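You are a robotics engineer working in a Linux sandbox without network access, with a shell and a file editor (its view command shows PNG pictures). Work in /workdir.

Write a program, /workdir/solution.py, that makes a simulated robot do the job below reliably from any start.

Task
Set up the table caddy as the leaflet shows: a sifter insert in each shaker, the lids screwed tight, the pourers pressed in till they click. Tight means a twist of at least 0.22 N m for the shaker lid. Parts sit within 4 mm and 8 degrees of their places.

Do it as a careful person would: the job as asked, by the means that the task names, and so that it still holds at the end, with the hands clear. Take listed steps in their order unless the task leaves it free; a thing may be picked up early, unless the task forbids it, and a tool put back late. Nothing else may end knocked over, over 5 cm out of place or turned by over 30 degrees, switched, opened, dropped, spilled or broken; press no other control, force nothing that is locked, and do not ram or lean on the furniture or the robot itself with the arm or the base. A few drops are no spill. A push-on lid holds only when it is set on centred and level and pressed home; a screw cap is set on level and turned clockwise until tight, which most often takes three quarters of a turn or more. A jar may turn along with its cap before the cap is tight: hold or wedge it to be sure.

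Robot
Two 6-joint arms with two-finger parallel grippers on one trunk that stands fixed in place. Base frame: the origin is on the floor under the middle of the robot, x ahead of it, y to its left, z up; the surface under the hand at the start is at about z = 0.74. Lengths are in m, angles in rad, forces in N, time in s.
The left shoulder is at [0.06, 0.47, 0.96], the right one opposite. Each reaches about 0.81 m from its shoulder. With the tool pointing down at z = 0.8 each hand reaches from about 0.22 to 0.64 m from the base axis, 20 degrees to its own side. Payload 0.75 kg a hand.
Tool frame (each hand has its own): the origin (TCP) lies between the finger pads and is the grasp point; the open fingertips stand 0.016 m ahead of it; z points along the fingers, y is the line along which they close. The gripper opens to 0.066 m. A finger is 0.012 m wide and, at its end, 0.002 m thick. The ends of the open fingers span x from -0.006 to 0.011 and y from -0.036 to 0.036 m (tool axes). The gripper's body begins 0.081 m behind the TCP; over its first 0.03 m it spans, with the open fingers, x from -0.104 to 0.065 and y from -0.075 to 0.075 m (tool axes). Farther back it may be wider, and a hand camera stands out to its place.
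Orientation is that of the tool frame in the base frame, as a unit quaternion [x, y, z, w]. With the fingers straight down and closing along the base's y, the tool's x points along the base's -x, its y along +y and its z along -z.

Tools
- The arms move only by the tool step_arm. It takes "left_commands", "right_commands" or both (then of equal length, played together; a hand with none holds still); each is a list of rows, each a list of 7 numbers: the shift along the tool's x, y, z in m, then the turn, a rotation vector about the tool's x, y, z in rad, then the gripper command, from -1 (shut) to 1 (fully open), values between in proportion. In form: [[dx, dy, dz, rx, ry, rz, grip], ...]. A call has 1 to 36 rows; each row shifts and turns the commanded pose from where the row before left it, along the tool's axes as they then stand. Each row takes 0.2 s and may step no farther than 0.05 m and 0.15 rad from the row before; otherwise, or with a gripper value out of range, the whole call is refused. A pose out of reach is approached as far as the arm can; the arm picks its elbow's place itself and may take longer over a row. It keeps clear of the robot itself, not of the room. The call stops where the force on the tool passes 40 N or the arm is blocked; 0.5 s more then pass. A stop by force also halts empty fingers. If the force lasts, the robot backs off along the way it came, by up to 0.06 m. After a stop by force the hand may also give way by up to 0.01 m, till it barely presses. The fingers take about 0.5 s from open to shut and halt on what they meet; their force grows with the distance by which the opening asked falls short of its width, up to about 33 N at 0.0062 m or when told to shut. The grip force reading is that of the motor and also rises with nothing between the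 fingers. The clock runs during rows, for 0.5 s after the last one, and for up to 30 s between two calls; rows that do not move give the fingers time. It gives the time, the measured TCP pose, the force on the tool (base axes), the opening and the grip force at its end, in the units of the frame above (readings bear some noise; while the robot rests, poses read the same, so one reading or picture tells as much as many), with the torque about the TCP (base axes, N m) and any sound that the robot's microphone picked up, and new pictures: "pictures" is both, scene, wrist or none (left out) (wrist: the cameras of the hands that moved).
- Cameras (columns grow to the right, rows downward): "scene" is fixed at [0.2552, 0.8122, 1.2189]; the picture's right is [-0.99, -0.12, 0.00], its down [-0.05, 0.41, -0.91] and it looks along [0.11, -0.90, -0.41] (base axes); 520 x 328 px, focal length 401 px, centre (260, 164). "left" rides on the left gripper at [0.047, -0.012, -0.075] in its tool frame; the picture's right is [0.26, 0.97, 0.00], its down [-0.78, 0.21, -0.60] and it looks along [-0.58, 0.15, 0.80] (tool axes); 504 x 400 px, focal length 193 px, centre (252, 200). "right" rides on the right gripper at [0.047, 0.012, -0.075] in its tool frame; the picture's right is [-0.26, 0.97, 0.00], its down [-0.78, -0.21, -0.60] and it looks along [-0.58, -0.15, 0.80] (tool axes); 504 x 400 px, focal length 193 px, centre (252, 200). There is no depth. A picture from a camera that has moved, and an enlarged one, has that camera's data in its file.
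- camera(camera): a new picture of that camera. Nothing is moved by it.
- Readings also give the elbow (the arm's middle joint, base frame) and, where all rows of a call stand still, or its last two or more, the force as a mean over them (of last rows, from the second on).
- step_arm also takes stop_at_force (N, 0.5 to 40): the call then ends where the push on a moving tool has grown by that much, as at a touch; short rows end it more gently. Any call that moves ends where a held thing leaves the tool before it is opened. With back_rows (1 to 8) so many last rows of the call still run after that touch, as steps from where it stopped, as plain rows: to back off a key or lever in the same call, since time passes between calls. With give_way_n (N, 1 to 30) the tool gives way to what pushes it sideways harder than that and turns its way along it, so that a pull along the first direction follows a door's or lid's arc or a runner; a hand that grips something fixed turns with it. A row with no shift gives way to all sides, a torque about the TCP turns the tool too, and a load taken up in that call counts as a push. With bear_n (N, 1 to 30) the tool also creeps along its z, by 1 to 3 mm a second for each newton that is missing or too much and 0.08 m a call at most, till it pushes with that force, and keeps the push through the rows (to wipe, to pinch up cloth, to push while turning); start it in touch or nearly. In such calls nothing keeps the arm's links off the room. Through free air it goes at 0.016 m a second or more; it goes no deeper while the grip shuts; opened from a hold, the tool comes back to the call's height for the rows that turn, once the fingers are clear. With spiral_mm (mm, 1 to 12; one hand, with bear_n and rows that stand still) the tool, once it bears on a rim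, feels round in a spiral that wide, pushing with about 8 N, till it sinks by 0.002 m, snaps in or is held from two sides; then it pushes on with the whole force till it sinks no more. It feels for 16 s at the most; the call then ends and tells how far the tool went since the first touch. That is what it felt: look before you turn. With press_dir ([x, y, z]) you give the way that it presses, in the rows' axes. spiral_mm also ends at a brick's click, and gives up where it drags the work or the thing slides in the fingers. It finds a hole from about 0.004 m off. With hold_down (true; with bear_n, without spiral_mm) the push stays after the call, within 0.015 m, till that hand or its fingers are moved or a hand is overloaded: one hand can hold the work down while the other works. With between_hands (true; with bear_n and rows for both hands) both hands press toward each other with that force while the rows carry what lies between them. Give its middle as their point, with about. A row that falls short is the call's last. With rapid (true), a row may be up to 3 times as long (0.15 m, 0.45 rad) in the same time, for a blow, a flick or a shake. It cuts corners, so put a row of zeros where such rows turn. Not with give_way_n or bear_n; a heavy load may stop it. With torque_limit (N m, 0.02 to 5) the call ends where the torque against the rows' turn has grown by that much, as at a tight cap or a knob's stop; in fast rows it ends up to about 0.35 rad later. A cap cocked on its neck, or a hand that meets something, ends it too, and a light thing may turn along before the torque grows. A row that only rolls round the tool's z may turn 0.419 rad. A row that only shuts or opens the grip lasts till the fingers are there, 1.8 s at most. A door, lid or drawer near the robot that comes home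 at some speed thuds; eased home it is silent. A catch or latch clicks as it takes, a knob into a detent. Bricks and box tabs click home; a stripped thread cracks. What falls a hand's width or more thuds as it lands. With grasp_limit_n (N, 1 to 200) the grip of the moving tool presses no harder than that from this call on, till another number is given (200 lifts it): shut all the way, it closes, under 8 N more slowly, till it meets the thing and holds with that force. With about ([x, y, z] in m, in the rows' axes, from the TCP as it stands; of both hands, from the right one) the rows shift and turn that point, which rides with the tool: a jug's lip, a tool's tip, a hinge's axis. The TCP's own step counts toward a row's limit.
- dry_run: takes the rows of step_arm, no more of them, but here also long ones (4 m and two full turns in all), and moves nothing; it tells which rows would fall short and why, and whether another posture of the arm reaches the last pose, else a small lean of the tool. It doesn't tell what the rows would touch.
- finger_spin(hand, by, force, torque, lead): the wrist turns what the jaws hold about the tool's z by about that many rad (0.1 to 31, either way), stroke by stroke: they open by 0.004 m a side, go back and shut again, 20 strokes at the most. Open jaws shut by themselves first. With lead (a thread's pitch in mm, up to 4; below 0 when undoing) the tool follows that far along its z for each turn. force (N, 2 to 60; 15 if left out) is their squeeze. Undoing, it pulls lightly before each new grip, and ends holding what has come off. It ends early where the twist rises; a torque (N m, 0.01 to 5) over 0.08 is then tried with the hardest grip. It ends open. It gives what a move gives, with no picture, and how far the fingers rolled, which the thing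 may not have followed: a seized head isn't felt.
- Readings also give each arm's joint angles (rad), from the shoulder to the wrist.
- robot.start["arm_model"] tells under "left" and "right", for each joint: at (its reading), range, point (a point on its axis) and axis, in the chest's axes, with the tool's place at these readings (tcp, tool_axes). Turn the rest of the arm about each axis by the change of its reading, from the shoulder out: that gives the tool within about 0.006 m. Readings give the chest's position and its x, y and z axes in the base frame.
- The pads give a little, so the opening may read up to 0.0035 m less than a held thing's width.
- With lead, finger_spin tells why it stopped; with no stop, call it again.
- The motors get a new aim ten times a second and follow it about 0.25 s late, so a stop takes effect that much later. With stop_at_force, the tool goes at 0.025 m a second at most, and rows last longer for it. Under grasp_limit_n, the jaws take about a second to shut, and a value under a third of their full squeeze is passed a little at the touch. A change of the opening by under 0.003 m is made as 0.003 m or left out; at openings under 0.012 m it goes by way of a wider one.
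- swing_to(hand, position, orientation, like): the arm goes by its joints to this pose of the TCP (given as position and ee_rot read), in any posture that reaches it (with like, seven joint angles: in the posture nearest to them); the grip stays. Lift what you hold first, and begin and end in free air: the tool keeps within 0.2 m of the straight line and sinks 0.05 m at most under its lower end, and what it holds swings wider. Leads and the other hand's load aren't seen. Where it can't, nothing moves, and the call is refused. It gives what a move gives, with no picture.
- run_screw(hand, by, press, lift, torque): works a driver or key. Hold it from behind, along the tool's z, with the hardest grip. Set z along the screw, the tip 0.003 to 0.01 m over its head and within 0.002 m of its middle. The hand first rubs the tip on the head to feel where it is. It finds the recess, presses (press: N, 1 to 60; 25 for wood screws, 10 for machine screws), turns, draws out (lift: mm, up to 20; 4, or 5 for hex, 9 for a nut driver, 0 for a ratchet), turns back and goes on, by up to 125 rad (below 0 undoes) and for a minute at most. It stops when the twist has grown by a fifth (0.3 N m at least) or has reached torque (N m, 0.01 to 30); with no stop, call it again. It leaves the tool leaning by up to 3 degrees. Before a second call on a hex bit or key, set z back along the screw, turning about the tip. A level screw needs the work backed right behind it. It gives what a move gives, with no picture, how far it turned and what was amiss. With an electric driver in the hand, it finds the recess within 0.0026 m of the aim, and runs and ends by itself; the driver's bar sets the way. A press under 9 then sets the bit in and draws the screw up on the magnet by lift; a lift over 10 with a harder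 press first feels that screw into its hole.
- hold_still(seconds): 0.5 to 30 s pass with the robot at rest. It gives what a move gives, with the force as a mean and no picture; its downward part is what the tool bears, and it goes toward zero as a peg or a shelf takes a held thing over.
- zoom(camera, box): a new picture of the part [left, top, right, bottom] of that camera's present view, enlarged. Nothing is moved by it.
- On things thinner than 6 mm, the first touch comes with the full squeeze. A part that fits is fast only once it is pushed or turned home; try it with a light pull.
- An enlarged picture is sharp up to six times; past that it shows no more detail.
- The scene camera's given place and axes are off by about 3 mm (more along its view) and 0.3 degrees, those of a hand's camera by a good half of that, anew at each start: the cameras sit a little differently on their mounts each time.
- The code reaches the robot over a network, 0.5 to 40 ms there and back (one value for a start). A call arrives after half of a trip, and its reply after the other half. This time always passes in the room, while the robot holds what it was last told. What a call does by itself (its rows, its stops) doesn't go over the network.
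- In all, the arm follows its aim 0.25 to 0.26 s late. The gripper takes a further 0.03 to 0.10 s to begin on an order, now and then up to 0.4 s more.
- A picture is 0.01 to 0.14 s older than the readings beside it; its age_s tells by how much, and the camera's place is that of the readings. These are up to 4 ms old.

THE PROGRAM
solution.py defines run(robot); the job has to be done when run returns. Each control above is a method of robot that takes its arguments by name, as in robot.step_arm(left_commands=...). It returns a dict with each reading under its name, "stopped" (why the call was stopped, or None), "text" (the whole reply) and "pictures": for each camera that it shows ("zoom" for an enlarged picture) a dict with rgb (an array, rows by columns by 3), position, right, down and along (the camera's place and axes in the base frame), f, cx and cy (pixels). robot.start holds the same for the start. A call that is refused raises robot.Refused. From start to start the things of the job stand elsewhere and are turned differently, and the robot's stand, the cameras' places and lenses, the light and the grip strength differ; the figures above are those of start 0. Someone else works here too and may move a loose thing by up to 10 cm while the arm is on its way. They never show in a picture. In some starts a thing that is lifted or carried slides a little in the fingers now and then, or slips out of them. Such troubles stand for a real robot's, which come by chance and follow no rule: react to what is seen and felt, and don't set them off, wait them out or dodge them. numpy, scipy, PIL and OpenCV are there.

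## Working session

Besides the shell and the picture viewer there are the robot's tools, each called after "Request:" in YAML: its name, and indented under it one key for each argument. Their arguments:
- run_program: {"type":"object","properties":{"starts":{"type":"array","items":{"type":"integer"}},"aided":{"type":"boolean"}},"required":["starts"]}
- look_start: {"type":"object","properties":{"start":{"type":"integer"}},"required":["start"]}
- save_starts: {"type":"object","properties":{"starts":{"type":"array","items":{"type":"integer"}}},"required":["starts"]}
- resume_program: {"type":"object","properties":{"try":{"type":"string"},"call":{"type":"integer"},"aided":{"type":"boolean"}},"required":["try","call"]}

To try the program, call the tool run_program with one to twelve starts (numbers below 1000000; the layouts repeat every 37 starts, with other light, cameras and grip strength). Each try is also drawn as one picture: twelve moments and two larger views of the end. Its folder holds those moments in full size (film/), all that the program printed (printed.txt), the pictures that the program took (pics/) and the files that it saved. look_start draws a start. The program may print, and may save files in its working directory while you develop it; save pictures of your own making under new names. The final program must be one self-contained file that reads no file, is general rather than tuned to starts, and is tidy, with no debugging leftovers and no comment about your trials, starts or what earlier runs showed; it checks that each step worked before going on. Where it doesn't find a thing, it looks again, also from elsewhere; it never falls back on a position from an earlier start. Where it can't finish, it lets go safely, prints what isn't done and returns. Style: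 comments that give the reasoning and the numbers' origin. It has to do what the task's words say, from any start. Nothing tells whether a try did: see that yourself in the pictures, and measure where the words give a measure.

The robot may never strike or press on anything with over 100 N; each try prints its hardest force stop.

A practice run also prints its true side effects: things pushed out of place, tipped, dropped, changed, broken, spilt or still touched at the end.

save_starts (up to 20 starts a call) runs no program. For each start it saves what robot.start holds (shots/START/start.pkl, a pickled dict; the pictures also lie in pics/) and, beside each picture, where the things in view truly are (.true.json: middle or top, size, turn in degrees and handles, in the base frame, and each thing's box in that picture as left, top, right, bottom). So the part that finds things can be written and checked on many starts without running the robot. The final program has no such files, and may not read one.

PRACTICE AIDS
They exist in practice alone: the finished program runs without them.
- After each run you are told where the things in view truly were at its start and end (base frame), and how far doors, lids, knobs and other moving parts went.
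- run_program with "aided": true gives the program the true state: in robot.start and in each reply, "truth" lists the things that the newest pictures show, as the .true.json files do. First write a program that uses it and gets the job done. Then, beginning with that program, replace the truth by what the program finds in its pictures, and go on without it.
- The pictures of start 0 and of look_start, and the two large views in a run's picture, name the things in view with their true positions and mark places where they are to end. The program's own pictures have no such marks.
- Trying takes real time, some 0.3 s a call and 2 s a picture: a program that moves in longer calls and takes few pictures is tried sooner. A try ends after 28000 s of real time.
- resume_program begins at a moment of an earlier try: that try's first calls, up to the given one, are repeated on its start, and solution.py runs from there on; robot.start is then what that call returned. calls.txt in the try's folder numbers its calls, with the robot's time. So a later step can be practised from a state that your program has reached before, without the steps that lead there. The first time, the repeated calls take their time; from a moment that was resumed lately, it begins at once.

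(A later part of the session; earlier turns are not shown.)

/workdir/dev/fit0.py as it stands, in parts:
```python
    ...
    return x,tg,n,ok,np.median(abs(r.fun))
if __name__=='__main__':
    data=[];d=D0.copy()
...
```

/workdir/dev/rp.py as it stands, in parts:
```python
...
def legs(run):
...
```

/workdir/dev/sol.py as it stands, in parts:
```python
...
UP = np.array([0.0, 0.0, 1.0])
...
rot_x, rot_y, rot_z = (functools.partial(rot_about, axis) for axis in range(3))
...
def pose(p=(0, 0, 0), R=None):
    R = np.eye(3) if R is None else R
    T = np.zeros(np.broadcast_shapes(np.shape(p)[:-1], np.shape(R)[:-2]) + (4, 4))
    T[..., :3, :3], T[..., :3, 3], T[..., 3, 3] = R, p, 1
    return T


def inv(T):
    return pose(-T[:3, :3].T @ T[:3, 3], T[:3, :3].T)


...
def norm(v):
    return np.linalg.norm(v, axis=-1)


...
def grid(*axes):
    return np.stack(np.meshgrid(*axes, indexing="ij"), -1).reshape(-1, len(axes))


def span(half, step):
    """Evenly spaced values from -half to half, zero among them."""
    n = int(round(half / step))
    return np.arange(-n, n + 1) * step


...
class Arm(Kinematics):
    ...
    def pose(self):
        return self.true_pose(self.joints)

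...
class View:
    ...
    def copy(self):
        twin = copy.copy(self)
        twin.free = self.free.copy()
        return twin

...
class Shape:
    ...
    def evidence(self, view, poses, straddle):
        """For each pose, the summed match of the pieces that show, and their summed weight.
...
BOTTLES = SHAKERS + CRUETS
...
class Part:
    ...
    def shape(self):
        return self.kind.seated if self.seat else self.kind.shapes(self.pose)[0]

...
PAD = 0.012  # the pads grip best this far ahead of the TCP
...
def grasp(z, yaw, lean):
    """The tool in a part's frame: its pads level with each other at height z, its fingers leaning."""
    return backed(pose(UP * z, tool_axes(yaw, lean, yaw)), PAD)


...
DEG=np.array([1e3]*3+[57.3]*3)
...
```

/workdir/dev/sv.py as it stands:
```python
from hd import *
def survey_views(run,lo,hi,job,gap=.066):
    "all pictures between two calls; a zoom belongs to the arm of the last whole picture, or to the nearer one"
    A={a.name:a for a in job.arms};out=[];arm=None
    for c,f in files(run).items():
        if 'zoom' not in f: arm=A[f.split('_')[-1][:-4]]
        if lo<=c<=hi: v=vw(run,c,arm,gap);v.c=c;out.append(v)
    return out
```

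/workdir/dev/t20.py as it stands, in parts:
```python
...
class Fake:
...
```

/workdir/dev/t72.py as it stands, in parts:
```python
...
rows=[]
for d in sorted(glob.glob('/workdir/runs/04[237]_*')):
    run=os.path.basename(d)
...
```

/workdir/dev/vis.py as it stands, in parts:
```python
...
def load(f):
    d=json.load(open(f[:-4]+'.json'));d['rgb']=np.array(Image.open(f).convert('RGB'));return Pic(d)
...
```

View /workdir/m.png

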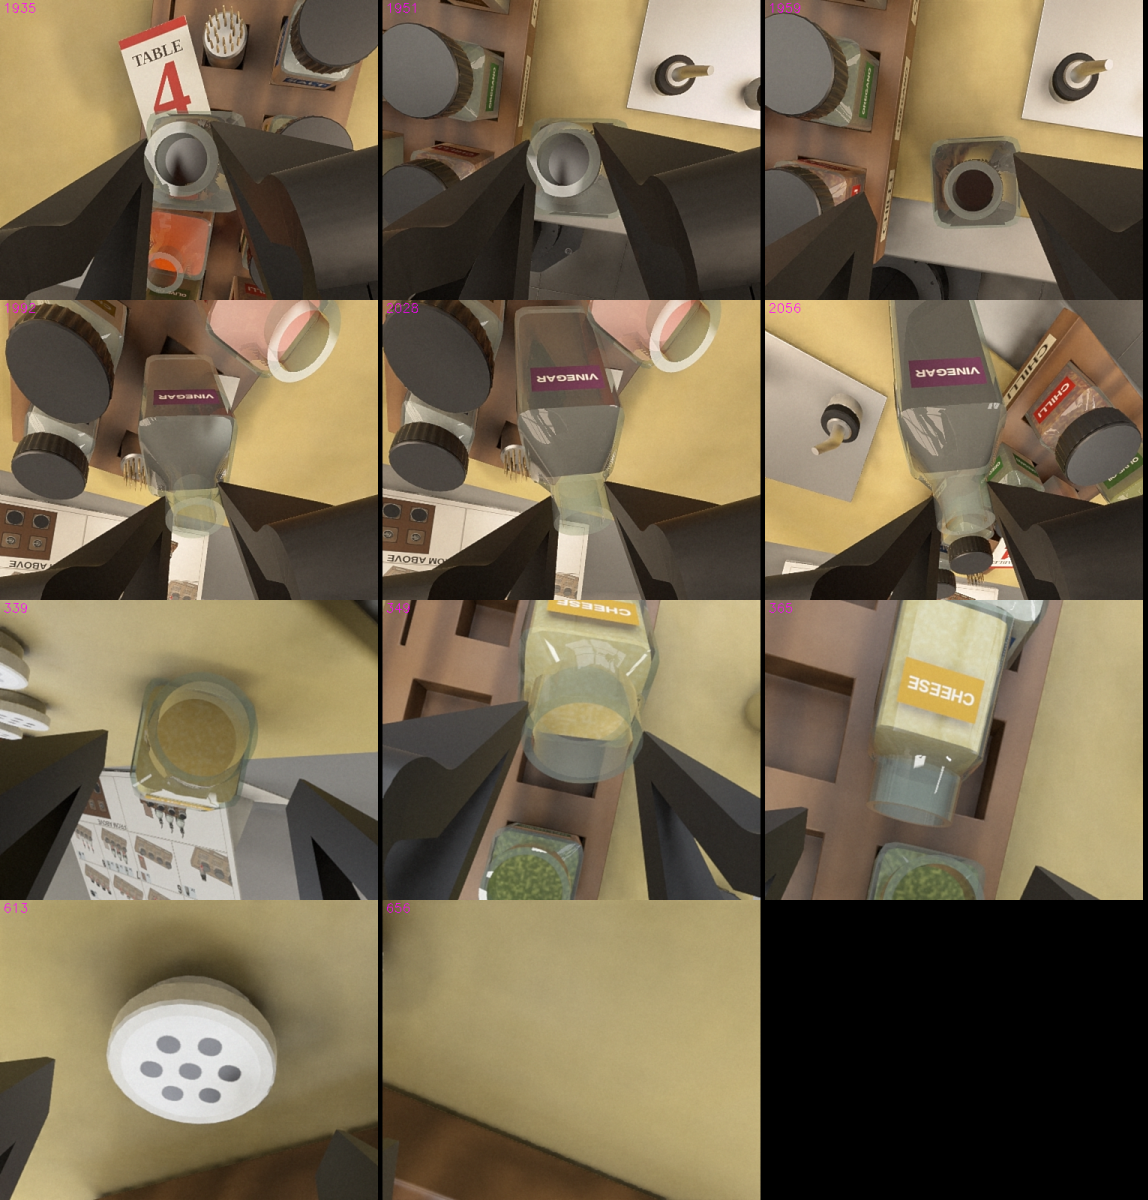

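```bash
cd /workdir/dev;  export OMP_NUM_THREADS=1 OPENBLAS_NUM_THREADS=1; cat > t75.py <<'EOF'
from sv import *
names=[k.name for k in BOTTLES]
def scan(h,hold=None):
    arm=Fake(h['v'],h['kind'],h['hold'] if hold is None else hold,h['gap'],h['w']);view=h['v']
    kind, T = arm.load.kind, inv(arm.hold);shape=kind.shape
    pads = pose(UP * PAD, rot_y(np.arctan2(T[0, 2], T[2, 2])))
    view, T = view.copy(), inv(pads) @ T
    view.T = inv(arm.pose @ pads) @ view.T
    twists = grid(span(0.01, 0.002), [0], np.arange(-10, 7) * 0.002, [0], span(1.3, 0.05), [0])
    moves = pose(twists[:, :3], rot_y(twists[:, 4]))
    unusual = np.log1p(norm(twists / [0.0025, 1, 0.0025, 1, 0.05, 1]) ** 2)
    good,seen=np.hstack([np.array(shape.evidence(view, np.float32(m @ T), 0.002)) for m in np.array_split(moves,16)])
    match = good / (np.maximum(seen, seen[unusual.argmin()]) + 0.02)
    return twists,unusual,match
if __name__=='__main__':
  R=[]
  for d in sorted(glob.glob('/workdir/runs/04[237]_*')):
    run=os.path.basename(d);job=ck(run,200)
    for leg in legs(run):
        if leg['kind'] not in BOTTLES: continue
        for i,(c,_,l) in enumerate([e for e in leg['ev'] if e[1]=='held']):
            arm=[a for a in job.arms if a.name==leg['arm']][0];gap=float(l.split()[-1])
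            h=dict(kind=leg['kind'],v=vw(run,c,arm,gap),hold=grasp(leg['z'],np.pi/4 if abs(leg['w']-.0566)<1e-3 else 0,leg['lean']),gap=gap,w=leg['w'])
            if leg['w']<.04:
                holds=[grasp(leg['z'],y,leg['lean']) for y in np.arange(4)*np.pi/8];S=[scan(h,x) for x in holds];j=np.argmax([s[2].max() for s in S]);tw,un,m=S[j]
            else: tw,un,m=scan(h)
            k=np.where(un>2.5,m,0).argmax()
            R.append((run[-3:],c,i,leg['kind'].name,leg['w'],leg['z'],leg['lean'],round(m[un<1.4].max(),2),round(m[un<2.5].max(),2),round(m[k],2),(tw[k]*DEG)[[0,2,4]].round().tolist(),l.split()[3]))
  pickle.dump(R,open('t75.pkl','wb'))
  for r in sorted(R,key=lambda r:r[7]/r[9])[:70]: print(*r)
  print(len(R))
EOF
time python3 t75.py
```

```text
151 1095 4 chilli oil 0.0244 0.113 0.6 0.16 0.29 0.58 [-2.0, -16.0, 29.0] 0.3438
151 1110 5 chilli oil 0.0244 0.113 0.6 0.16 0.23 0.55 [8.0, -14.0, 43.0] 0.4514
168 2028 3 vinegar 0.0244 0.113 0.3 0.19 0.4 0.62 [4.0, -12.0, 20.0] 0.254
168 2056 5 vinegar 0.0244 0.113 0.3 0.19 0.38 0.61 [2.0, -10.0, 23.0] 0.2195
168 2040 4 vinegar 0.0244 0.113 0.3 0.21 0.38 0.64 [4.0, -14.0, 20.0] 0.2387
151 1313 5 chilli oil 0.0244 0.113 0.6 0.33 0.38 0.82 [0.0, -8.0, 26.0] 0.8244
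169 349 0 cheese 0.038 0.071 -0.6 0.23 0.36 0.57 [-10.0, 0.0, 26.0] 0.3675
151 1059 1 chilli oil 0.0244 0.113 0.6 0.28 0.45 0.69 [-2.0, -16.0, 9.0] 0.5004
151 1083 3 chilli oil 0.0244 0.113 0.6 0.25 0.32 0.59 [-4.0, -16.0, 20.0] 0.3492
168 2016 2 vinegar 0.0244 0.113 0.3 0.26 0.45 0.59 [6.0, -16.0, 17.0] 0.2828
151 1299 4 chilli oil 0.0244 0.113 0.6 0.39 0.51 0.86 [2.0, -6.0, 20.0] 0.8357
151 1071 2 chilli oil 0.0244 0.113 0.6 0.25 0.33 0.54 [0.0, -20.0, 17.0] 0.298
168 1951 5 vinegar 0.0244 0.113 -0.3 0.32 0.36 0.69 [8.0, -10.0, -26.0] 0.4813
157 990 0 chilli oil 0.045 0.073 1.95 0.19 0.32 0.4 [6.0, 6.0, -11.0] 0.1934
137 887 0 vinegar 0.045 0.073 0.45 0.2 0.22 0.39 [-8.0, -18.0, -6.0] 0.1524
169 474 0 cheese 0.045 0.044 0.45 0.45 0.77 0.82 [-2.0, -8.0, 3.0] 0.8265
151 1336 0 chilli oil 0.0244 0.113 0.75 0.39 0.46 0.7 [10.0, 4.0, -3.0] 0.3726
151 1275 2 chilli oil 0.0244 0.113 0.6 0.48 0.83 0.86 [0.0, -2.0, 11.0] 0.8817
151 1287 3 chilli oil 0.0244 0.113 0.6 0.5 0.54 0.83 [-2.0, -2.0, 14.0] 0.8479
151 1228 5 chilli oil 0.0244 0.113 0.6 0.46 0.61 0.75 [4.0, -4.0, 14.0] 0.6867
168 2004 1 vinegar 0.0244 0.113 0.3 0.31 0.52 0.5 [6.0, -16.0, 11.0] 0.3002
151 1508 0 vinegar 0.0244 0.113 1.5 0.38 0.57 0.56 [2.0, -2.0, -11.0] 0.5786
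151 1214 4 chilli oil 0.0244 0.113 0.6 0.59 0.8 0.86 [4.0, -4.0, 11.0] 0.8384
168 1911 2 vinegar 0.0244 0.113 -0.3 0.44 0.48 0.64 [6.0, -20.0, -3.0] 0.5576
168 1923 3 vinegar 0.0244 0.113 -0.3 0.43 0.59 0.62 [0.0, -16.0, -23.0] 0.3379
145 1017 0 chilli oil 0.045 0.038 1.8 0.29 0.31 0.41 [0.0, 2.0, 60.0] 0.3003
155 392 0 salt 0.038 0.071 -0.75 0.35 0.37 0.49 [-4.0, 6.0, 32.0] 0.3099
135 1270 0 olive oil 0.045 0.038 2.25 0.43 0.49 0.6 [8.0, -12.0, 43.0] 0.3033
145 379 3 cheese 0.038 0.071 0.75 0.42 0.51 0.58 [2.0, -4.0, 34.0] 0.4144
151 1047 0 chilli oil 0.0244 0.113 0.6 0.45 0.58 0.62 [-2.0, -8.0, 3.0] 0.3042
158 214 0 oregano 0.045 0.044 -0.6 0.37 0.42 0.5 [-4.0, -18.0, 9.0] 0.3391
136 1066 0 vinegar 0.045 0.073 -0.6 0.43 0.51 0.58 [0.0, -8.0, -9.0] 0.3329
138 1781 0 olive oil 0.045 0.073 -1.05 0.41 0.46 0.55 [-10.0, -12.0, 20.0] 0.5026
151 1423 0 olive oil 0.045 0.038 1.05 0.54 0.7 0.71 [8.0, 2.0, -6.0] 0.5505
139 1122 1 vinegar 0.045 0.073 -0.6 0.45 0.52 0.59 [0.0, -8.0, -6.0] 0.618
139 1110 0 vinegar 0.045 0.073 -0.6 0.46 0.53 0.6 [-10.0, 2.0, 26.0] 0.5606
151 1202 3 chilli oil 0.0244 0.113 0.6 0.66 0.84 0.86 [4.0, -2.0, 11.0] 0.8014
168 1654 0 vinegar 0.045 0.073 2.25 0.37 0.43 0.48 [6.0, -6.0, 0.0] 0.4405
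168 1935 4 vinegar 0.0244 0.113 -0.3 0.48 0.48 0.61 [-2.0, -16.0, -20.0] 0.3155
151 1484 0 vinegar 0.045 0.018 2.4 0.5 0.5 0.61 [-8.0, -18.0, -3.0] 0.5522
169 1195 0 olive oil 0.045 0.073 0.6 0.64 0.78 0.78 [0.0, -4.0, -9.0] 0.7879
152 978 0 chilli oil 0.045 0.073 -0.6 0.55 0.65 0.67 [0.0, 4.0, 20.0] 0.5488
163 988 0 olive oil 0.045 0.073 -0.6 0.63 0.64 0.76 [0.0, 0.0, 17.0] 0.5844
153 214 0 oregano 0.045 0.044 -0.6 0.49 0.49 0.59 [-4.0, -16.0, 17.0] 0.3892
155 344 0 salt 0.045 0.016 2.4 0.31 0.34 0.37 [-2.0, -16.0, 0.0] 0.2856
151 1263 1 chilli oil 0.0244 0.113 0.6 0.69 0.83 0.8 [2.0, -4.0, 9.0] 0.7108
155 1285 0 chilli oil 0.045 0.038 -1.65 0.45 0.54 0.52 [-6.0, -4.0, -6.0] 0.4073
152 951 0 chilli oil 0.045 0.018 2.1 0.58 0.77 0.67 [8.0, 10.0, 0.0] 0.456
154 967 0 olive oil 0.0244 0.113 0.3 0.49 0.51 0.56 [-8.0, -14.0, -23.0] 0.5343
168 1992 0 vinegar 0.0244 0.113 0.3 0.43 0.47 0.49 [4.0, -10.0, 6.0] 0.3274
136 311 0 cheese 0.038 0.071 0.6 0.57 0.62 0.64 [8.0, -10.0, 3.0] 0.7198
140 985 0 vinegar 0.045 0.073 -0.6 0.57 0.69 0.64 [-2.0, -8.0, -3.0] 0.5228
166 1086 0 vinegar 0.0244 0.113 0.3 0.43 0.43 0.48 [-2.0, -18.0, -20.0] 0.4758
168 1680 0 vinegar 0.045 0.073 0.9 0.69 0.7 0.77 [8.0, -2.0, 3.0] 0.1977
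167 264 0 oregano 0.045 0.044 0.3 0.61 0.68 0.68 [2.0, -8.0, 3.0] 0.607
135 1308 1 olive oil 0.045 0.073 -0.6 0.7 0.71 0.78 [0.0, -2.0, 17.0] 0.6997
157 300 0 salt 0.045 0.044 0.75 0.44 0.49 0.49 [-4.0, -4.0, 11.0] 0.5257
168 1861 5 vinegar 0.0244 0.113 0.45 0.46 0.47 0.51 [-4.0, 10.0, 3.0] 0.5363
147 999 0 olive oil 0.045 0.073 -0.6 0.71 0.71 0.78 [2.0, 2.0, 20.0] 0.625
145 365 2 cheese 0.038 0.071 0.75 0.57 0.59 0.62 [2.0, -4.0, 11.0] 0.57
142 278 0 cheese 0.045 0.016 2.25 0.71 0.72 0.77 [4.0, 4.0, 11.0] 0.5909
139 1167 0 chilli oil 0.045 0.018 2.1 0.6 0.6 0.65 [10.0, 2.0, 49.0] 0.3751
142 246 0 oregano 0.045 0.044 -0.6 0.48 0.48 0.52 [-8.0, -8.0, 6.0] 0.4355
160 281 0 salt 0.045 0.044 0.3 0.53 0.55 0.57 [4.0, -6.0, 6.0] 0.5768
150 212 0 oregano 0.045 0.044 0.3 0.4 0.44 0.43 [4.0, -10.0, 14.0] 0.4441
151 379 0 oregano 0.045 0.044 1.05 0.77 0.8 0.82 [8.0, -6.0, 9.0] 0.7569
157 276 0 salt 0.045 0.044 2.1 0.48 0.49 0.51 [-4.0, 2.0, -9.0] 0.4673
170 274 2 cheese 0.045 0.044 -0.6 0.67 0.72 0.71 [0.0, -4.0, -9.0] 0.6937
135 1296 0 olive oil 0.045 0.073 -0.6 0.69 0.71 0.73 [2.0, -4.0, 20.0] 0.6547
153 341 3 cheese 0.038 0.071 0.75 0.55 0.63 0.58 [4.0, -4.0, 11.0] 0.7312
396
real	1m18.374s
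user	0m59.751s
sys	0m15.466s
```

```bash
cd /workdir && wc -l src/*.py && cat src/70_job.py
```

```text
   115 src/10_geometry.py
    80 src/20_kinematics.py
   194 src/25_arm.py
   142 src/30_views.py
   189 src/40_calibration.py
   268 src/50_shapes.py
    86 src/55_kinds.py
   170 src/58_world.py
   264 src/60_finding.py
   122 src/61_watching.py
   148 src/62_hand.py
    58 src/63_routes.py
   273 src/64_planning.py
   612 src/70_job.py
  2721 total
# ---------------------------------------------------------------- the job
# Where each hand looks from: x, y counted outward, z, then its yaw, lean and the lean's heading.
# All of them are 0.1 m or more above the tallest part, and show each spot from several sides.
SURVEY = [(0.46, 0.30, 1.03, -1.4, 0, 0), (0.44, 0.12, 0.99, -0.7, 0.2, 0.8), (0.33, 0.16, 1.05, 0, 0, 0),
          (0.27, 0.28, 1.0, 0, 0.5, 0), (0.33, 0.45, 1.0, -1.0, 0.5, -1.0), (0.45, 0.46, 1.0, -1.7, 0.4, -1.7),
          (0.55, 0.46, 1.0, -0.9, 0.5, -0.9), (0.52, 0.48, 1.02, 0, 0.3, 0), (0.56, 0.29, 1.0, 0, 0.45, 0),
          (0.48, 0.13, 1.0, 0, 0.4, 0), (0.52, 0.22, 1.0, 0.9, 0.45, 0.9), (0.36, 0.12, 1.0, 1.0, 0.5, 1.0),
          (0.33, 0.05, 0.98, 0.4, 0.4, 0.3), (0.42, 0.10, 0.99, 1.3, 0.25, 1.5), (0.47, 0.08, 0.98, 2.5, 0.45, 0.5),
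          (0.63, 0.31, 1.0, 2.8, 0.3, 0.2)]
PARKING = (0.25, 0.48, 1.08)
# N m. Brisk strokes end at SNUG; a slow push then has to reach the 0.22 asked for, with a margin.
SNUG, TIGHT = 0.2, 0.26
THREAD_PITCH, THREAD_LENGTH = 0.003, 0.006  # a lid takes two turns
TAPS = np.array([0, 1, -1, 2, -2, 0.5, -0.5, 3, -3]) * 0.0012  # the slot is 1.5 mm wider than the card
# Where a part is tried that does not go in. A picture is least sure along its line of sight, x here.
RETRIES = np.array([(0, 0, 0), (1, 0, 0), (-1, 0, 0), (0, 1, 0), (0, -1, 0)]) * 0.003
POURER_PLAY = 0.004  # a loose pourer stands this far above its place


class Mishap(Exception):
    """Something was not as planned. What has been learnt is in the world, to plan anew from."""


class Job:
    def __init__(self, robot):
        self.arms = [Arm(robot, name) for name in ("left", "right")]
        self.world, self.surveys, self.looked_again = None, 0, False
        self.lost = self.trouble = None  # a part to search for, and what last went wrong

    # -------- moving through free air

    def move(self, arm, goal):
        arm.fix_aim()
        way = [(goal, 1.0)]
        if self.world:
            body = hand_points(max(arm.opening, arm.gap))
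            if arm.load:
                body = np.vstack([body, apply(inv(arm.hold), arm.load.kind.body)])
            way = route(arm, self.world.heights(arm.load), arm.goal, goal, body)
        note("way", len(way), [s for _, s in way])  #D
        for T, speed in way:
            arm.travel(T, speed)

    def park(self, arm):
        T = side_pose(arm, *PARKING)
        if norm(between(arm.goal, T)) > 0.05:
            self.move(arm, T)

    def go(self, arm, goal):
        self.park(next(other for other in self.arms if other is not arm))
        self.move(arm, goal)

    # -------- finding things

    def wide_look(self, arm, T):
        """The whole picture, and its upper quarters enlarged: the fingers fill the lower ones."""
        arm.opening = FULL_GAP
        self.go(arm, T)
        arm.rest()
        return [arm.look(), arm.look((0, 0, 0.5, 0.5)), arm.look((0.5, 0, 1, 0.5))]

    def survey(self):
        """The board lies to the right of the robot's middle, so the outer poses are shifted that way.
        Each new survey turns the hands a little, to see what the last one could not."""
        turn, views = (0, -0.35, 0.35)[self.surveys % 3], []
        self.surveys += 1
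        for arm, (x, y, z, yaw, *lean) in itertools.product(self.arms, SURVEY):
            T = side_pose(arm, x, y + 0.03 * arm.side * (y > 0.2), z, yaw + turn, *lean)
            if not turn or np.isfinite(strain(arm, T)):
                views += self.wide_look(arm, T)
        return views

    def look_round(self, target, radius, **wishes):
        """Three close views of a place."""
        views = []
        for arm, T in viewpoints(self.arms, self.world.heights(), target, 3, 0.17 + 0.5 * radius, **wishes):
            arm.opening = FULL_GAP
            self.go(arm, T)
            arm.rest()
            views.append(arm.look_at(target, radius))
        if not views:
            raise Mishap("no hand gets to see the place")
        return views

    def get_to_know(self):
        for arm in self.arms:
            arm.errors = np.zeros_like(arm.errors)
        views = self.survey()
        found = calibrate(views[::3], self.arms)
        if found is None:
            raise Mishap("the caddy is not to be seen")
        for view in views:
            view.T = view.true_pose()
        world = World(found[1], found[0])
        world.tray, world.leaflet = find_tray(views[::3], world), find_leaflet(views[::3], world)
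        if world.tray is None:
            raise Mishap("the tray is not to be seen")
        self.world = world
        self.complete(views)

    def look_closer(self, sightings):
        """Looks at places from three sides, while their parts are lacking. Returns the views."""
        views = []
        for match, kind, middle in sightings:
            if kind in self.world.lacking:
                note("faint", kind.name, match, middle)  #D
                closer = self.look_round(middle, 0.08)
                find_parts(closer, self.world, middle, 0.035)
                views += closer
        return views

    def complete(self, views):
        """Finds the parts that are lacking in a survey."""
        world = self.world
        known, world.doubts = list(world.parts), []
        views = views + self.look_closer(find_parts(views, world)[:6])
        find_parts(views, world, share=0.8)  # the likeliest place will do now; the hand looks before it grips
        world.holders += [(p.kind, p.pose) for p in world.of(*HOLDERS)
                          if p not in known and p.pose[2, 2] > 0.99 and past_edge(world.tray, TRAY_SIZE, p.middle) < 0]
        note("found", len(world.parts), [k.name for k in world.lacking])  #D

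    def search(self, part):
        """For a part that does not show where it was. It may be there after all; else it is
        first sought nearby, as it may have fallen, or have been moved by 0.1 m."""
        world, kind = self.world, part.kind
        world.parts.remove(part)
        known, middle = list(world.parts), np.r_[part.middle[:2], BOARD_Z + 0.02]
        world.doubts = [level(ring(0.14) + middle[:2], BOARD_Z + kind.height)]
        views = [view for arm, T in viewpoints(self.arms, world.heights(), middle + UP * kind.height, 4)
                 for view in self.wide_look(arm, T)]
        world.doubts = []
        match, T = locate_part(world, part, nearest_views(views, part.middle)) if views else (0.0, None)
        note("still", kind.name, match)  #D
        if match > 0.9 * kind.sure and not part.trusted:
            part.pose, part.trusted = T, True
            world.parts.append(part)
            return
        # Some places show in one view only, so that even a good match may lie at the wrong depth.
        self.look_closer([f for f in find_parts(views, world, middle, 0.16, np.inf) if f[1] is kind][:3])
        if kind in world.lacking:
            self.complete(self.survey())
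        for found in world.of(kind):
            if found not in known:
                note("REFOUND", found.kind.name, found.middle, found.middle - part.middle, found.pose[2, 2])  #D
                if norm(found.middle - part.middle) < 0.01:
                    found.trusted, found.failed = True, part.failed

    # -------- close looks

    def close_look(self, arm, part):
        arm.rest()
        return [arm.look_at(part.middle, part.kind.radius + 0.012)]

    def close_looks(self, arm, part):
        """The card stands edge-on to the hand that grips it, so it is also seen from either side."""
        here, views = arm.goal, []
        if part.kind is CARD:
            poses = here @ pose([[0, 0.08, 0], [0, -0.08, 0]])
            for T in poses[np.isfinite(effort(arm, self.world.heights(), poses, arm.opening))]:
                self.move(arm, T)
                views += self.close_look(arm, part)
            self.move(arm, here)
        return views + self.close_look(arm, part)

    def confirm(self, part, views, far=0.0075):
        """Measures a part anew from close by."""
        match, T = locate_part(self.world, part, views, 0.0025 if part.seat else far)
        note("confirm", part.kind.name, match, between(part.pose, T) * DEG)  #D
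        if match > 0.6 * part.kind.sure:
            self.world.holders = [(kind, T if H is part.pose else H) for kind, H in self.world.holders]
            part.pose = T
        elif not part.trusted:
            self.lost = part
            raise Mishap(f"the {part.kind.name} has moved")

    def check_hold(self, arm):
        """Measures how the part lies in the fingers. Returns whether it has slid or pivoted."""
        part, before = arm.load, arm.hold
        arm.rest()
        if arm.gap < NO_GAP:
            raise Mishap(f"the {part.kind.name} has slipped out")
        view = arm.look_at(apply(arm.load_pose, part.kind.middle), part.kind.radius + 0.012)
        match, hold = locate_held(arm, view)
        note("held", match, between(inv(arm.hold), inv(hold)) * DEG, arm.gap)  #D
        if match > 0.7 * part.kind.sure:
            arm.hold = hold
        part.pose = arm.load_pose
        change = between(before, arm.hold)
        return norm(change[:3]) > 0.005 or norm(change[3:]) > 0.12

    def sight(self, arm, T):
        """Measures the caddy anew. Returns a pose that rides on it, as it lies for this arm."""
        world, local = self.world, inv(self.world.caddy) @ T
        arm.rest()
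        views = [arm.look()]
        match, caddy = locate_caddy(world, views, T[:3, 3])
        note("caddy", match, between(T, caddy @ local) * DEG)  #D
        if match < 0.4:
            match, caddy = max((match + 0.1, caddy), find_caddy(world, views, T[:3, 3]), key=lambda f: f[0])
            note("caddy wide", match, between(T, caddy @ local) * DEG)  #D
        if match < 0.35:
            return T
        world.move_caddy(caddy)
        if norm((caddy @ local - T)[:3, 3]) > 0.02:
            raise Mishap("the caddy has moved")
        return caddy @ local

    def inspect(self, arm, part, doubtful=False):
        """Checks that a part sits in its place, to the task's 4 mm and 8 degrees. One picture may be
        off by as much, so a doubt is settled from three more sides. Returns its pose if it sits badly."""
        seen = copy.copy(part)
        seen.pose = self.sight(arm, part.pose)
        match, error = seating_error(self.world, seen, self.close_looks(arm, part))
        note("SEATED", part.kind.name, part.seat.name, match, error * DEG)  #D
        if doubtful or match < 0.8 * part.kind.sure or norm(error[:3]) > 0.005 or norm(error[3:]) > 0.12:
            match, error = seating_error(self.world, part, self.look_round(part.middle, part.kind.radius + 0.02))
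            note("AGAIN", match, error * DEG)  #D
            if match < 0.5 * part.kind.sure:
                self.lost = part
                raise Mishap(f"the {part.kind.name} is not in its place")
            if norm(error[:3]) > 0.004 or norm(error[3:]) > 0.14:
                return nudged(pose(part.middle), error) @ pose(-part.middle) @ part.pose
        return None

    # -------- taking and putting

    def reach(self, arm, T, width):
        """The last stretch to a grasp, slowly; then the fingers shut. Returns the miss, in tool axes."""
        arm.engaged, arm.width = True, width
        arm.line(backed(T, 0.012), step=0.008)
        arm.trim()
        for _ in range(2):
            arm.line(T, step=0.005)
            miss = between(np.eye(4), inv(T) @ arm.pose)
            note("at", miss * DEG)  #D
            if norm(miss[:3]) < 0.0045:
                break
            arm.trim()
            arm.line(backed(T, 0.012), step=0.008)
        else:
            raise Mishap("the hand does not get to its grasp")
        arm.grip(0)
        arm.rest()
        note("grip", arm.gap, width, between(T, arm.pose) * DEG)  #D
        return miss

    def lift(self, arm):
        arm.line(shifted(arm.goal, UP * LIFT), step=0.007)
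        arm.engaged = False

    def let_go(self, arm):
        """The hand first stops pushing, so that it does not spring against the part as it opens."""
        arm.load = None
        arm.line(arm.pose)
        arm.grip(max(opening_for(arm.width), arm.opening))
        self.draw_back(arm)

    def draw_back(self, arm):
        T, arm.engaged = arm.goal, False
        arm.line(backed(T, 0.015), step=0.008)
        arm.line(backed(T, STAND_OFF), step=0.02)

    def aim_at(self, leg, views, far):
        """The tool's pose for a grasp, by close looks at the part."""
        part = leg.part
        self.confirm(part, views, far)
        T, heights = part.pose @ leg.taking, self.world.heights(part, *(part.seat.under if part.seat else []))
        room = effort(leg.arm, heights, T[None], leg.arm.opening, (0, 0.02, 0.045))
        if not np.isfinite(room) or norm(between(leg.arm.goal, T)[3:]) > 0.4:
            part.failed.append(T)
            raise Mishap(f"the {part.kind.name} needs another grasp")
        return T

    def fetch(self, leg):
        arm, part = leg.arm, leg.part
        arm.opening = leg.opening
        self.go(arm, backed(part.pose @ leg.taking, STAND_OFF))
        views = self.close_looks(arm, part)
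        arm.line(backed(self.aim_at(leg, views, 0.0075), 0.03), step=0.015)
        arm.engaged, arm.width = True, leg.width
        arm.trim()
        T = self.aim_at(leg, views + self.close_look(arm, part), 0.0025)
        part.failed.append(T)  # until it is known to have worked
        miss = self.reach(arm, T, leg.width)
        if not grips(part.kind, leg.width, arm.gap):
            if arm.gap < NO_GAP or len(part.failed) > 1:
                self.lost = part
            raise Mishap(f"the fingers missed the {part.kind.name}")
        # The pads centre the part and square it; the rest of the hand's miss stays in the hold.
        arm.load, arm.hold, arm.taken_at = part, leg.hold @ nudged(np.eye(4), miss * [1, 0, 1, 0, 1, 0]), T
        part.seat, part.done, part.finished, part.trusted = None, False, False, False
        part.turned, part.strokes, part.failed = 0.0, 0, []
        self.lift(arm)

    def set_down(self, arm, goal, anyhow=False):
        part = arm.load
        sunk = part.kind in HOLDERS or (self.world.on_caddy(goal) and goal[2, 3] < CADDY_Z - 0.01)
        self.go(arm, shifted(goal, UP * (0.025 + 0.02 * sunk)) @ arm.hold)
        arm.trim()
        if not anyhow and self.check_hold(arm) and not self.has_room(arm, [goal]):
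            raise Mishap(f"the {part.kind.name} has slid in the fingers")
        if self.world.on_caddy(goal):
            goal = self.sight(arm, goal)
        arm.engaged = True
< truncated 66 characters >hold, step=0.008)
        arm.trim()
        try:
            arm.line(shifted(goal, -UP * 0.002) @ arm.hold, step=0.004)
        except Stopped:
            pass  # it has landed early
        note("down", between(goal, arm.load_pose) * DEG)  #D
        part.pose = shifted(goal, (arm.load_pose - goal)[:3, 3] * [1, 1, 0])
        if 0.75 < goal[2, 2] < 0.9 and not anyhow:  # it rocks back about its lowest point
            low = min(apply(part.pose, part.kind.hull), key=lambda p: p[2])
            part.pose = pose(low, rot(unit(np.cross(goal[:3, 2], UP)) * np.arccos(goal[2, 2]))) @ pose(-low) @ part.pose
        self.let_go(arm)
        self.confirm(part, self.close_looks(arm, part))

    def has_room(self, arm, poses, *without):
        heights = self.world.heights(arm.load, *without)
        return np.isfinite(effort(arm, heights, np.array(poses) @ arm.hold, opening_for(arm.width))).all()

    def set_aside(self, arm):
        """Frees a hand: with the part upright, or else tilted as it is held, or else back where it was."""
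        part = arm.load
        heights = self.world.heights(part)
        held = arm.load_pose[:3, :3]
        for stance in (None, [R @ held for R in turned(2 * np.pi, 12)]):
            poses = put_downs(self.world, heights, part.kind, stance)
            if stance is None:
                count = round(2 * np.pi / part.kind.period) if part.kind.period else 12
                poses = np.vstack([poses @ pose(R=R) for R in turned(2 * np.pi, count)])
            cost = effort(arm, heights, poses @ arm.hold, opening_for(arm.width), (0, 0.03, STAND_OFF))
            if np.isfinite(cost).any():
                return self.set_down(arm, poses[(cost + 5 * norm(poses[:, :3, 3] - part.middle)).argmin()])
        self.set_down(arm, arm.taken_at @ inv(arm.hold), True)

    def ease_in(self, arm, seat, mouth):
        """Returns the mouth as it was felt if the part has gone in, else None."""
        inside, dip, past, upright = EASING[seat.kind][2:]
        way, deep = np.sign(inside), seat.depth - POURER_PLAY * (seat.kind is POURER)

        def at(share, slide, rise, aside=0.0):
            return shifted(tipped(seat, arm, share, slide, rise, mouth), mouth[:3, 1] * aside) @ arm.hold

        def offset():
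            return (arm.load_pose - mouth)[:3, 3]

        def dips(*poses):
            arm.line(*poses, step=0.004)
            note(" dip", between(arm.goal, arm.pose) * DEG, offset() @ mouth[:3, 1] * 1e3)  #D
            return arm.pose[2, 3] - arm.goal[2, 3] < 0.003

        arm.engaged = True
        arm.line(at(1, -inside, 0.006), step=0.006)
        arm.trim()
        if seat.kind is CARD:  # its slot is too narrow to be sure of, so the corner taps for it
            miss = 0.0
            for aside in TAPS:
                free, felt = dips(at(1, -inside, -dip / 2, aside - miss)), offset() @ mouth[:3, 1]
                if free and dips(at(1, -inside, -dip, aside - miss)):
                    break
                arm.line(at(1, -inside, 0.005, aside - miss), step=0.006)
                miss += (felt - aside) / 2
            else:
                return None
            mouth = shifted(mouth, mouth[:3, 1] * (offset() @ mouth[:3, 1]))
        else:
            dips(at(1, -inside, -dip))
        arm.line(at(1, way * past, -dip), step=0.002)
        arm.line(at(0, way * past * 0.6, -upright), step=0.003)
        note(" up", offset() * 1e3)  #D
        # The wall has shown where the mouth is; the part goes down with a little play from it.
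        mouth = shifted(mouth, offset() * [1, 1, 0] - low_side(seat, arm) * way * past * 0.35)
        for depth in sorted({min(deep, 0.011), deep}):  # a part that is caught is not forced
            T = shifted(mouth, -UP * depth)
            arm.line(T @ arm.hold, step=0.004)
            note(" in", offset() * 1e3, arm.reply[arm.name + "_ft_force"])  #D
            if -offset()[2] < depth - 0.0035 and seat.kind is not CARD:  # a turn to and fro frees it
                arm.line(*(T @ pose(R=rot_z(a)) @ arm.hold for a in (0.06, -0.06, 0)), step=0.004)
                note(" wiggle", offset() * 1e3)  #D
            if -offset()[2] < depth * 0.75 - 0.003:
                return None
        return mouth

    def click_home(self, arm, T):
        """A pourer snaps in at about 14 N. Returns whether it has."""
        for force in (4, 10, 16, 22, 28):
            clicked = arm.clicks
            try:
                arm.press(T, force)
            except Stopped:
                break
            note(" press", force, between(T, arm.pose) * DEG, arm.reply.get("heard"))  #D
            if clicked:
                break
        return arm.clicks > 0

    def put_in(self, arm, seat, goal):
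        part, turn = arm.load, inv(seat.pose) @ goal
        for attempt, retry in enumerate(RETRIES):
            hover = tipped(seat, arm, rise=0.022, mouth=seat.mouth @ turn) @ arm.hold
            if attempt:
                self.lift(arm)
                arm.line(hover, step=0.008)
            else:
                self.go(arm, hover)
            arm.trim()
            if self.check_hold(arm) and not self.has_room(arm, [seat.pose @ turn, tipped(seat, arm) @ turn], *seat.under):
                raise Mishap(f"the {part.kind.name} has slid in the fingers")
            arm.clicks = 0
            mouth = self.sight(arm, seat.mouth @ turn)
            ahead = heading((mouth - arm.pose @ arm.mount)[:2, 3])
            mouth = self.ease_in(arm, seat, shifted(mouth, rot_z(ahead) @ (retry * ([2.5, 0, 0] if part.kind is CARD else 1))))
            if mouth is not None:
                break
        else:
            seat.failed.append(seat.pose @ turn @ arm.hold)
            raise Mishap(f"the {part.kind.name} does not go in")
        # A pourer that only waits here is still turned wrongly, and stays loose.
        part.done = part.kind is not POURER or bool(
            turn[0, 0] > 0.99 and self.click_home(arm, shifted(mouth, -UP * seat.depth) @ arm.hold))
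        part.pose, part.seat = shifted(seat.pose @ turn, UP * POURER_PLAY * (not part.done)), seat
        self.let_go(arm)
        astray = None if part.kind is POURER else self.inspect(arm, part)
        if astray is not None:
            part.pose, part.done = astray, False
            raise Mishap(f"the {part.kind.name} sits badly")

    def tighten(self, lid):
        """Stroke by stroke; the square pocket keeps the shaker from turning along."""
        arm, holds = twist_plan(self.world, self.arms, lid)
        if arm is None:
            raise Mishap("no hand can turn the lid")
        stroke, push = np.arange(1, 2 * len(holds) - 1) * np.pi / 24, np.arange(1, 13) * np.pi / 96
        note("twist", arm.name, stroke[-1], holds[0, 2, 2])  #D

        def sunk(more):
            return min(THREAD_PITCH * (lid.turned + more) / (2 * np.pi), THREAD_LENGTH)

        def at(angle, more=0.0):
            return pose(top[:3, 3] - UP * sunk(more), rot_z(-angle) @ top[:3, :3]) @ holds[0]

        arm.opening = LID_OPENING
        self.go(arm, backed(lid.pose @ holds[0], STAND_OFF))
        top = shifted(self.sight(arm, lid.pose), UP * sunk(0))
        arm.engaged, arm.width = True, GRASPS[LID].width[0]
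        arm.line(backed(at(0), 0.02), step=0.015)
        arm.trim()
        arm.line(at(0), step=0.006)
        snug, snugs = False, 0
        while True:
            arm.trim()
            arm.grip(0)
            if not grips(LID, arm.width, arm.gap):
                raise Mishap("the fingers missed the lid")
            held = arm.pose
            stopped = arm.twist([at(a, a) for a in (push if snug else stroke)], TIGHT if snug else SNUG)
            angle = wrap(heading(at(0)[:, 1]) - heading(arm.pose[:, 1]) - 1) + 1
            drift = norm(((arm.pose - held) @ inv(holds[0]))[:2, 3])
            lid.pose = shifted(lid.pose, UP * (sunk(0) - sunk(angle)))
            lid.turned += angle
            note(" stroke", angle, lid.turned, snug, stopped, arm.gap, drift * 1e3, between(at(angle), arm.pose) * DEG, arm.reply[arm.name + "_torque"][2])  #D
            if drift > 0.012:
                raise Mishap("the lid drags the hand aside")
            arm.grip(LID_OPENING)
            # Weak fingers may slip before the slow push is felt; brisk strokes overshoot, and so do as well.
            snugs += stopped
            if (snug and stopped) or snugs > 3 or lid.turned > 7 * np.pi:
                break
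            snug = stopped
            arm.line(*[at(a) for a in np.linspace(angle, 0, int(abs(angle) / 0.125) + 2)])
        self.draw_back(arm)
        note("TIGHT", lid.turned, snugs)  #D
        lid.pose, lid.finished = shifted(lid.pose, UP * (sunk(0) - THREAD_LENGTH)), True
        doubtful = not 3 * np.pi < lid.turned < 6 * np.pi
        astray = self.inspect(arm, lid, doubtful)
        if doubtful and astray is not None:
            lid.pose, lid.done, lid.finished = astray, False, False
            raise Mishap("the lid has not taken the thread")

    def point(self, pourer):
        """A pourer rolls by some degrees on its way in, and can still be turned once it has clicked.
        Its spout is measured best from the front or from above."""
        world, place = self.world, pourer.seat.pose
        match, turn = spout_turn(world, pourer, self.look_round(pourer.middle, 0.045, front=pourer.pose[:3, 0]))
        if match < 0.6 * POURER.sure and not pourer.trusted:
            self.lost = pourer
            raise Mishap("the pourer is not in its place")
        pourer.pose = pourer.pose @ pose(R=rot_z(turn))
        miss = wrap(heading(place[:, 0]) - heading(pourer.pose[:, 0]))
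        angle = np.clip(miss, -0.6, 0.6)
        arm, run = spout_plan(world, self.arms, pourer, angle)
        note("POINT", pourer.seat.name, match, np.degrees(miss), arm and arm.name)  #D
        # Of the task's 8 degrees, 3 are aimed for; 6 do where it is hard to turn.
        pourer.finished = abs(miss) < (0.105 if arm is None or pourer.strokes > 1 else 0.052)
        if pourer.finished:
            return
        if arm is None:
            raise Mishap("no hand can turn the pourer")
        pourer.strokes += 1
        arm.opening = opening_for(GRASPS[POURER].width[0])
        self.go(arm, backed(run[0], STAND_OFF))
        run = self.sight(arm, run[0]) @ inv(run[0]) @ run
        self.reach(arm, run[0], GRASPS[POURER].width[0])
        if not grips(POURER, arm.width, arm.gap):
            raise Mishap("the fingers missed the pourer")
        arm.line(*run[1:], step=0.004)
        pourer.pose = pourer.pose @ pose(R=rot_z(angle))
        self.let_go(arm)

    def slide_caddy(self):
        plan = slide_plan(self.world, self.arms)
        if plan is None:
            return
        shift, arm, T, width = plan
        note("SLIDE", arm.name, shift, T[:3, 3])  #D
        arm.opening = opening_for(width)
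        self.go(arm, backed(T, STAND_OFF))
        T = self.sight(arm, T)
        self.reach(arm, T, width)
        if not grips(None, width, arm.gap):
            raise Mishap("the fingers missed the caddy's wall")
        hold = inv(self.world.caddy) @ arm.pose
        goal = arm.pose[:3, 3] + shift
        for _ in range(3):  # the soft arm lags behind its aim
            miss = (goal - arm.pose[:3, 3]) * [1, 1, 0]
            if norm(miss) > 0.003:
                arm.line(shifted(arm.goal, miss), step=0.004)
                self.world.move_caddy(arm.pose @ inv(hold))
                note(" slid", (goal - arm.pose[:3, 3]) * 1e3, arm.reply[arm.name + "_ft_force"])  #D
        self.let_go(arm)
        self.sight(arm, self.world.caddy)

    # -------- the whole

    def recover(self):
        """Frees the hands, and finds what has been lost."""
        for arm in self.arms:
            if arm.load:
                arm.grip(0)
                arm.load.pose = arm.load_pose
                if arm.gap < NO_GAP:
                    self.lost, arm.load = arm.load, None
            if arm.engaged:
                arm.engaged = False
                if arm.load:
                    self.lift(arm)
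                else:
                    self.let_go(arm)
            if arm.load:
                self.set_aside(arm)
        if self.lost:
            part, self.lost = self.lost, None
            self.search(part)

    def advance(self, seats):
        """One move towards finishing these seats. Returns whether there was one."""
        world = self.world
        loose = [s.occupant for s in seats if s.filled and not s.finished]
        if loose:
            (self.tighten if loose[0].kind is LID else self.point)(loose[0])
            return True
        empty = [s for s in seats if not s.filled and (s.below is None or s.below.filled)]
        leg = Planner(world, self.arms).next_leg([(p, s) for s in empty for p in world.of(s.kind) if not p.done])
        if leg is None:
            if empty and not self.looked_again:  # a part may be lacking, or things may stand otherwise than known
                views, self.looked_again = self.survey(), True
                world.parts = [p for p in world.parts if world.on_caddy(p.pose) or p.kind not in [s.kind for s in empty]]
                self.complete(views)
                return True
            return False
        note("LEG", leg.part.kind.name, leg.arm.name, leg.cost, leg.width, apply(leg.hold, UP * PAD)[2], np.arctan2(-leg.hold[2, 0], -leg.hold[2, 2]), leg.part.middle, leg.seat and leg.seat.name, leg.goal[:3, 3])  #D
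        self.fetch(leg)
        if leg.seat:
            self.put_in(leg.arm, leg.seat, leg.goal)
        else:
            self.set_down(leg.arm, leg.goal)
        return True

    def persist(self, times, action, *args):
        """Repeats an action while it has more to do or goes wrong, so many times at most."""
        for _ in range(times):
            try:
                self.recover()
                checkpoint(self)  #D
                if not action(*args):
                    return
            except (Mishap, Stopped) as trouble:
                note("TROUBLE", str(trouble))  #D
                self.trouble = str(trouble)

    def work(self):
        if self.world is None:
            self.persist(3, self.get_to_know)
        for seats in self.world.steps if self.world else []:
            self.looked_again = False
            if seats[0].kind in (SHAKERS[0], POT) and not all(s.filled for s in seats):
                self.persist(2, self.slide_caddy)
            self.persist(6 * len(seats) + 8, self.advance, seats)
        for arm in self.arms:
            self.persist(3, self.park, arm)
        if self.world is None:
            print(f"Nothing is done: {self.trouble}.")
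            return
        left = [s.name if s.below is None else f"{s.kind.name} of the {s.name}"
                for seats in self.world.steps for s in seats if not s.finished]
        print("Not done: " + ", ".join(left) + "." if left else "The caddy is set up.")


def run(robot):
    Job(robot).work()
```

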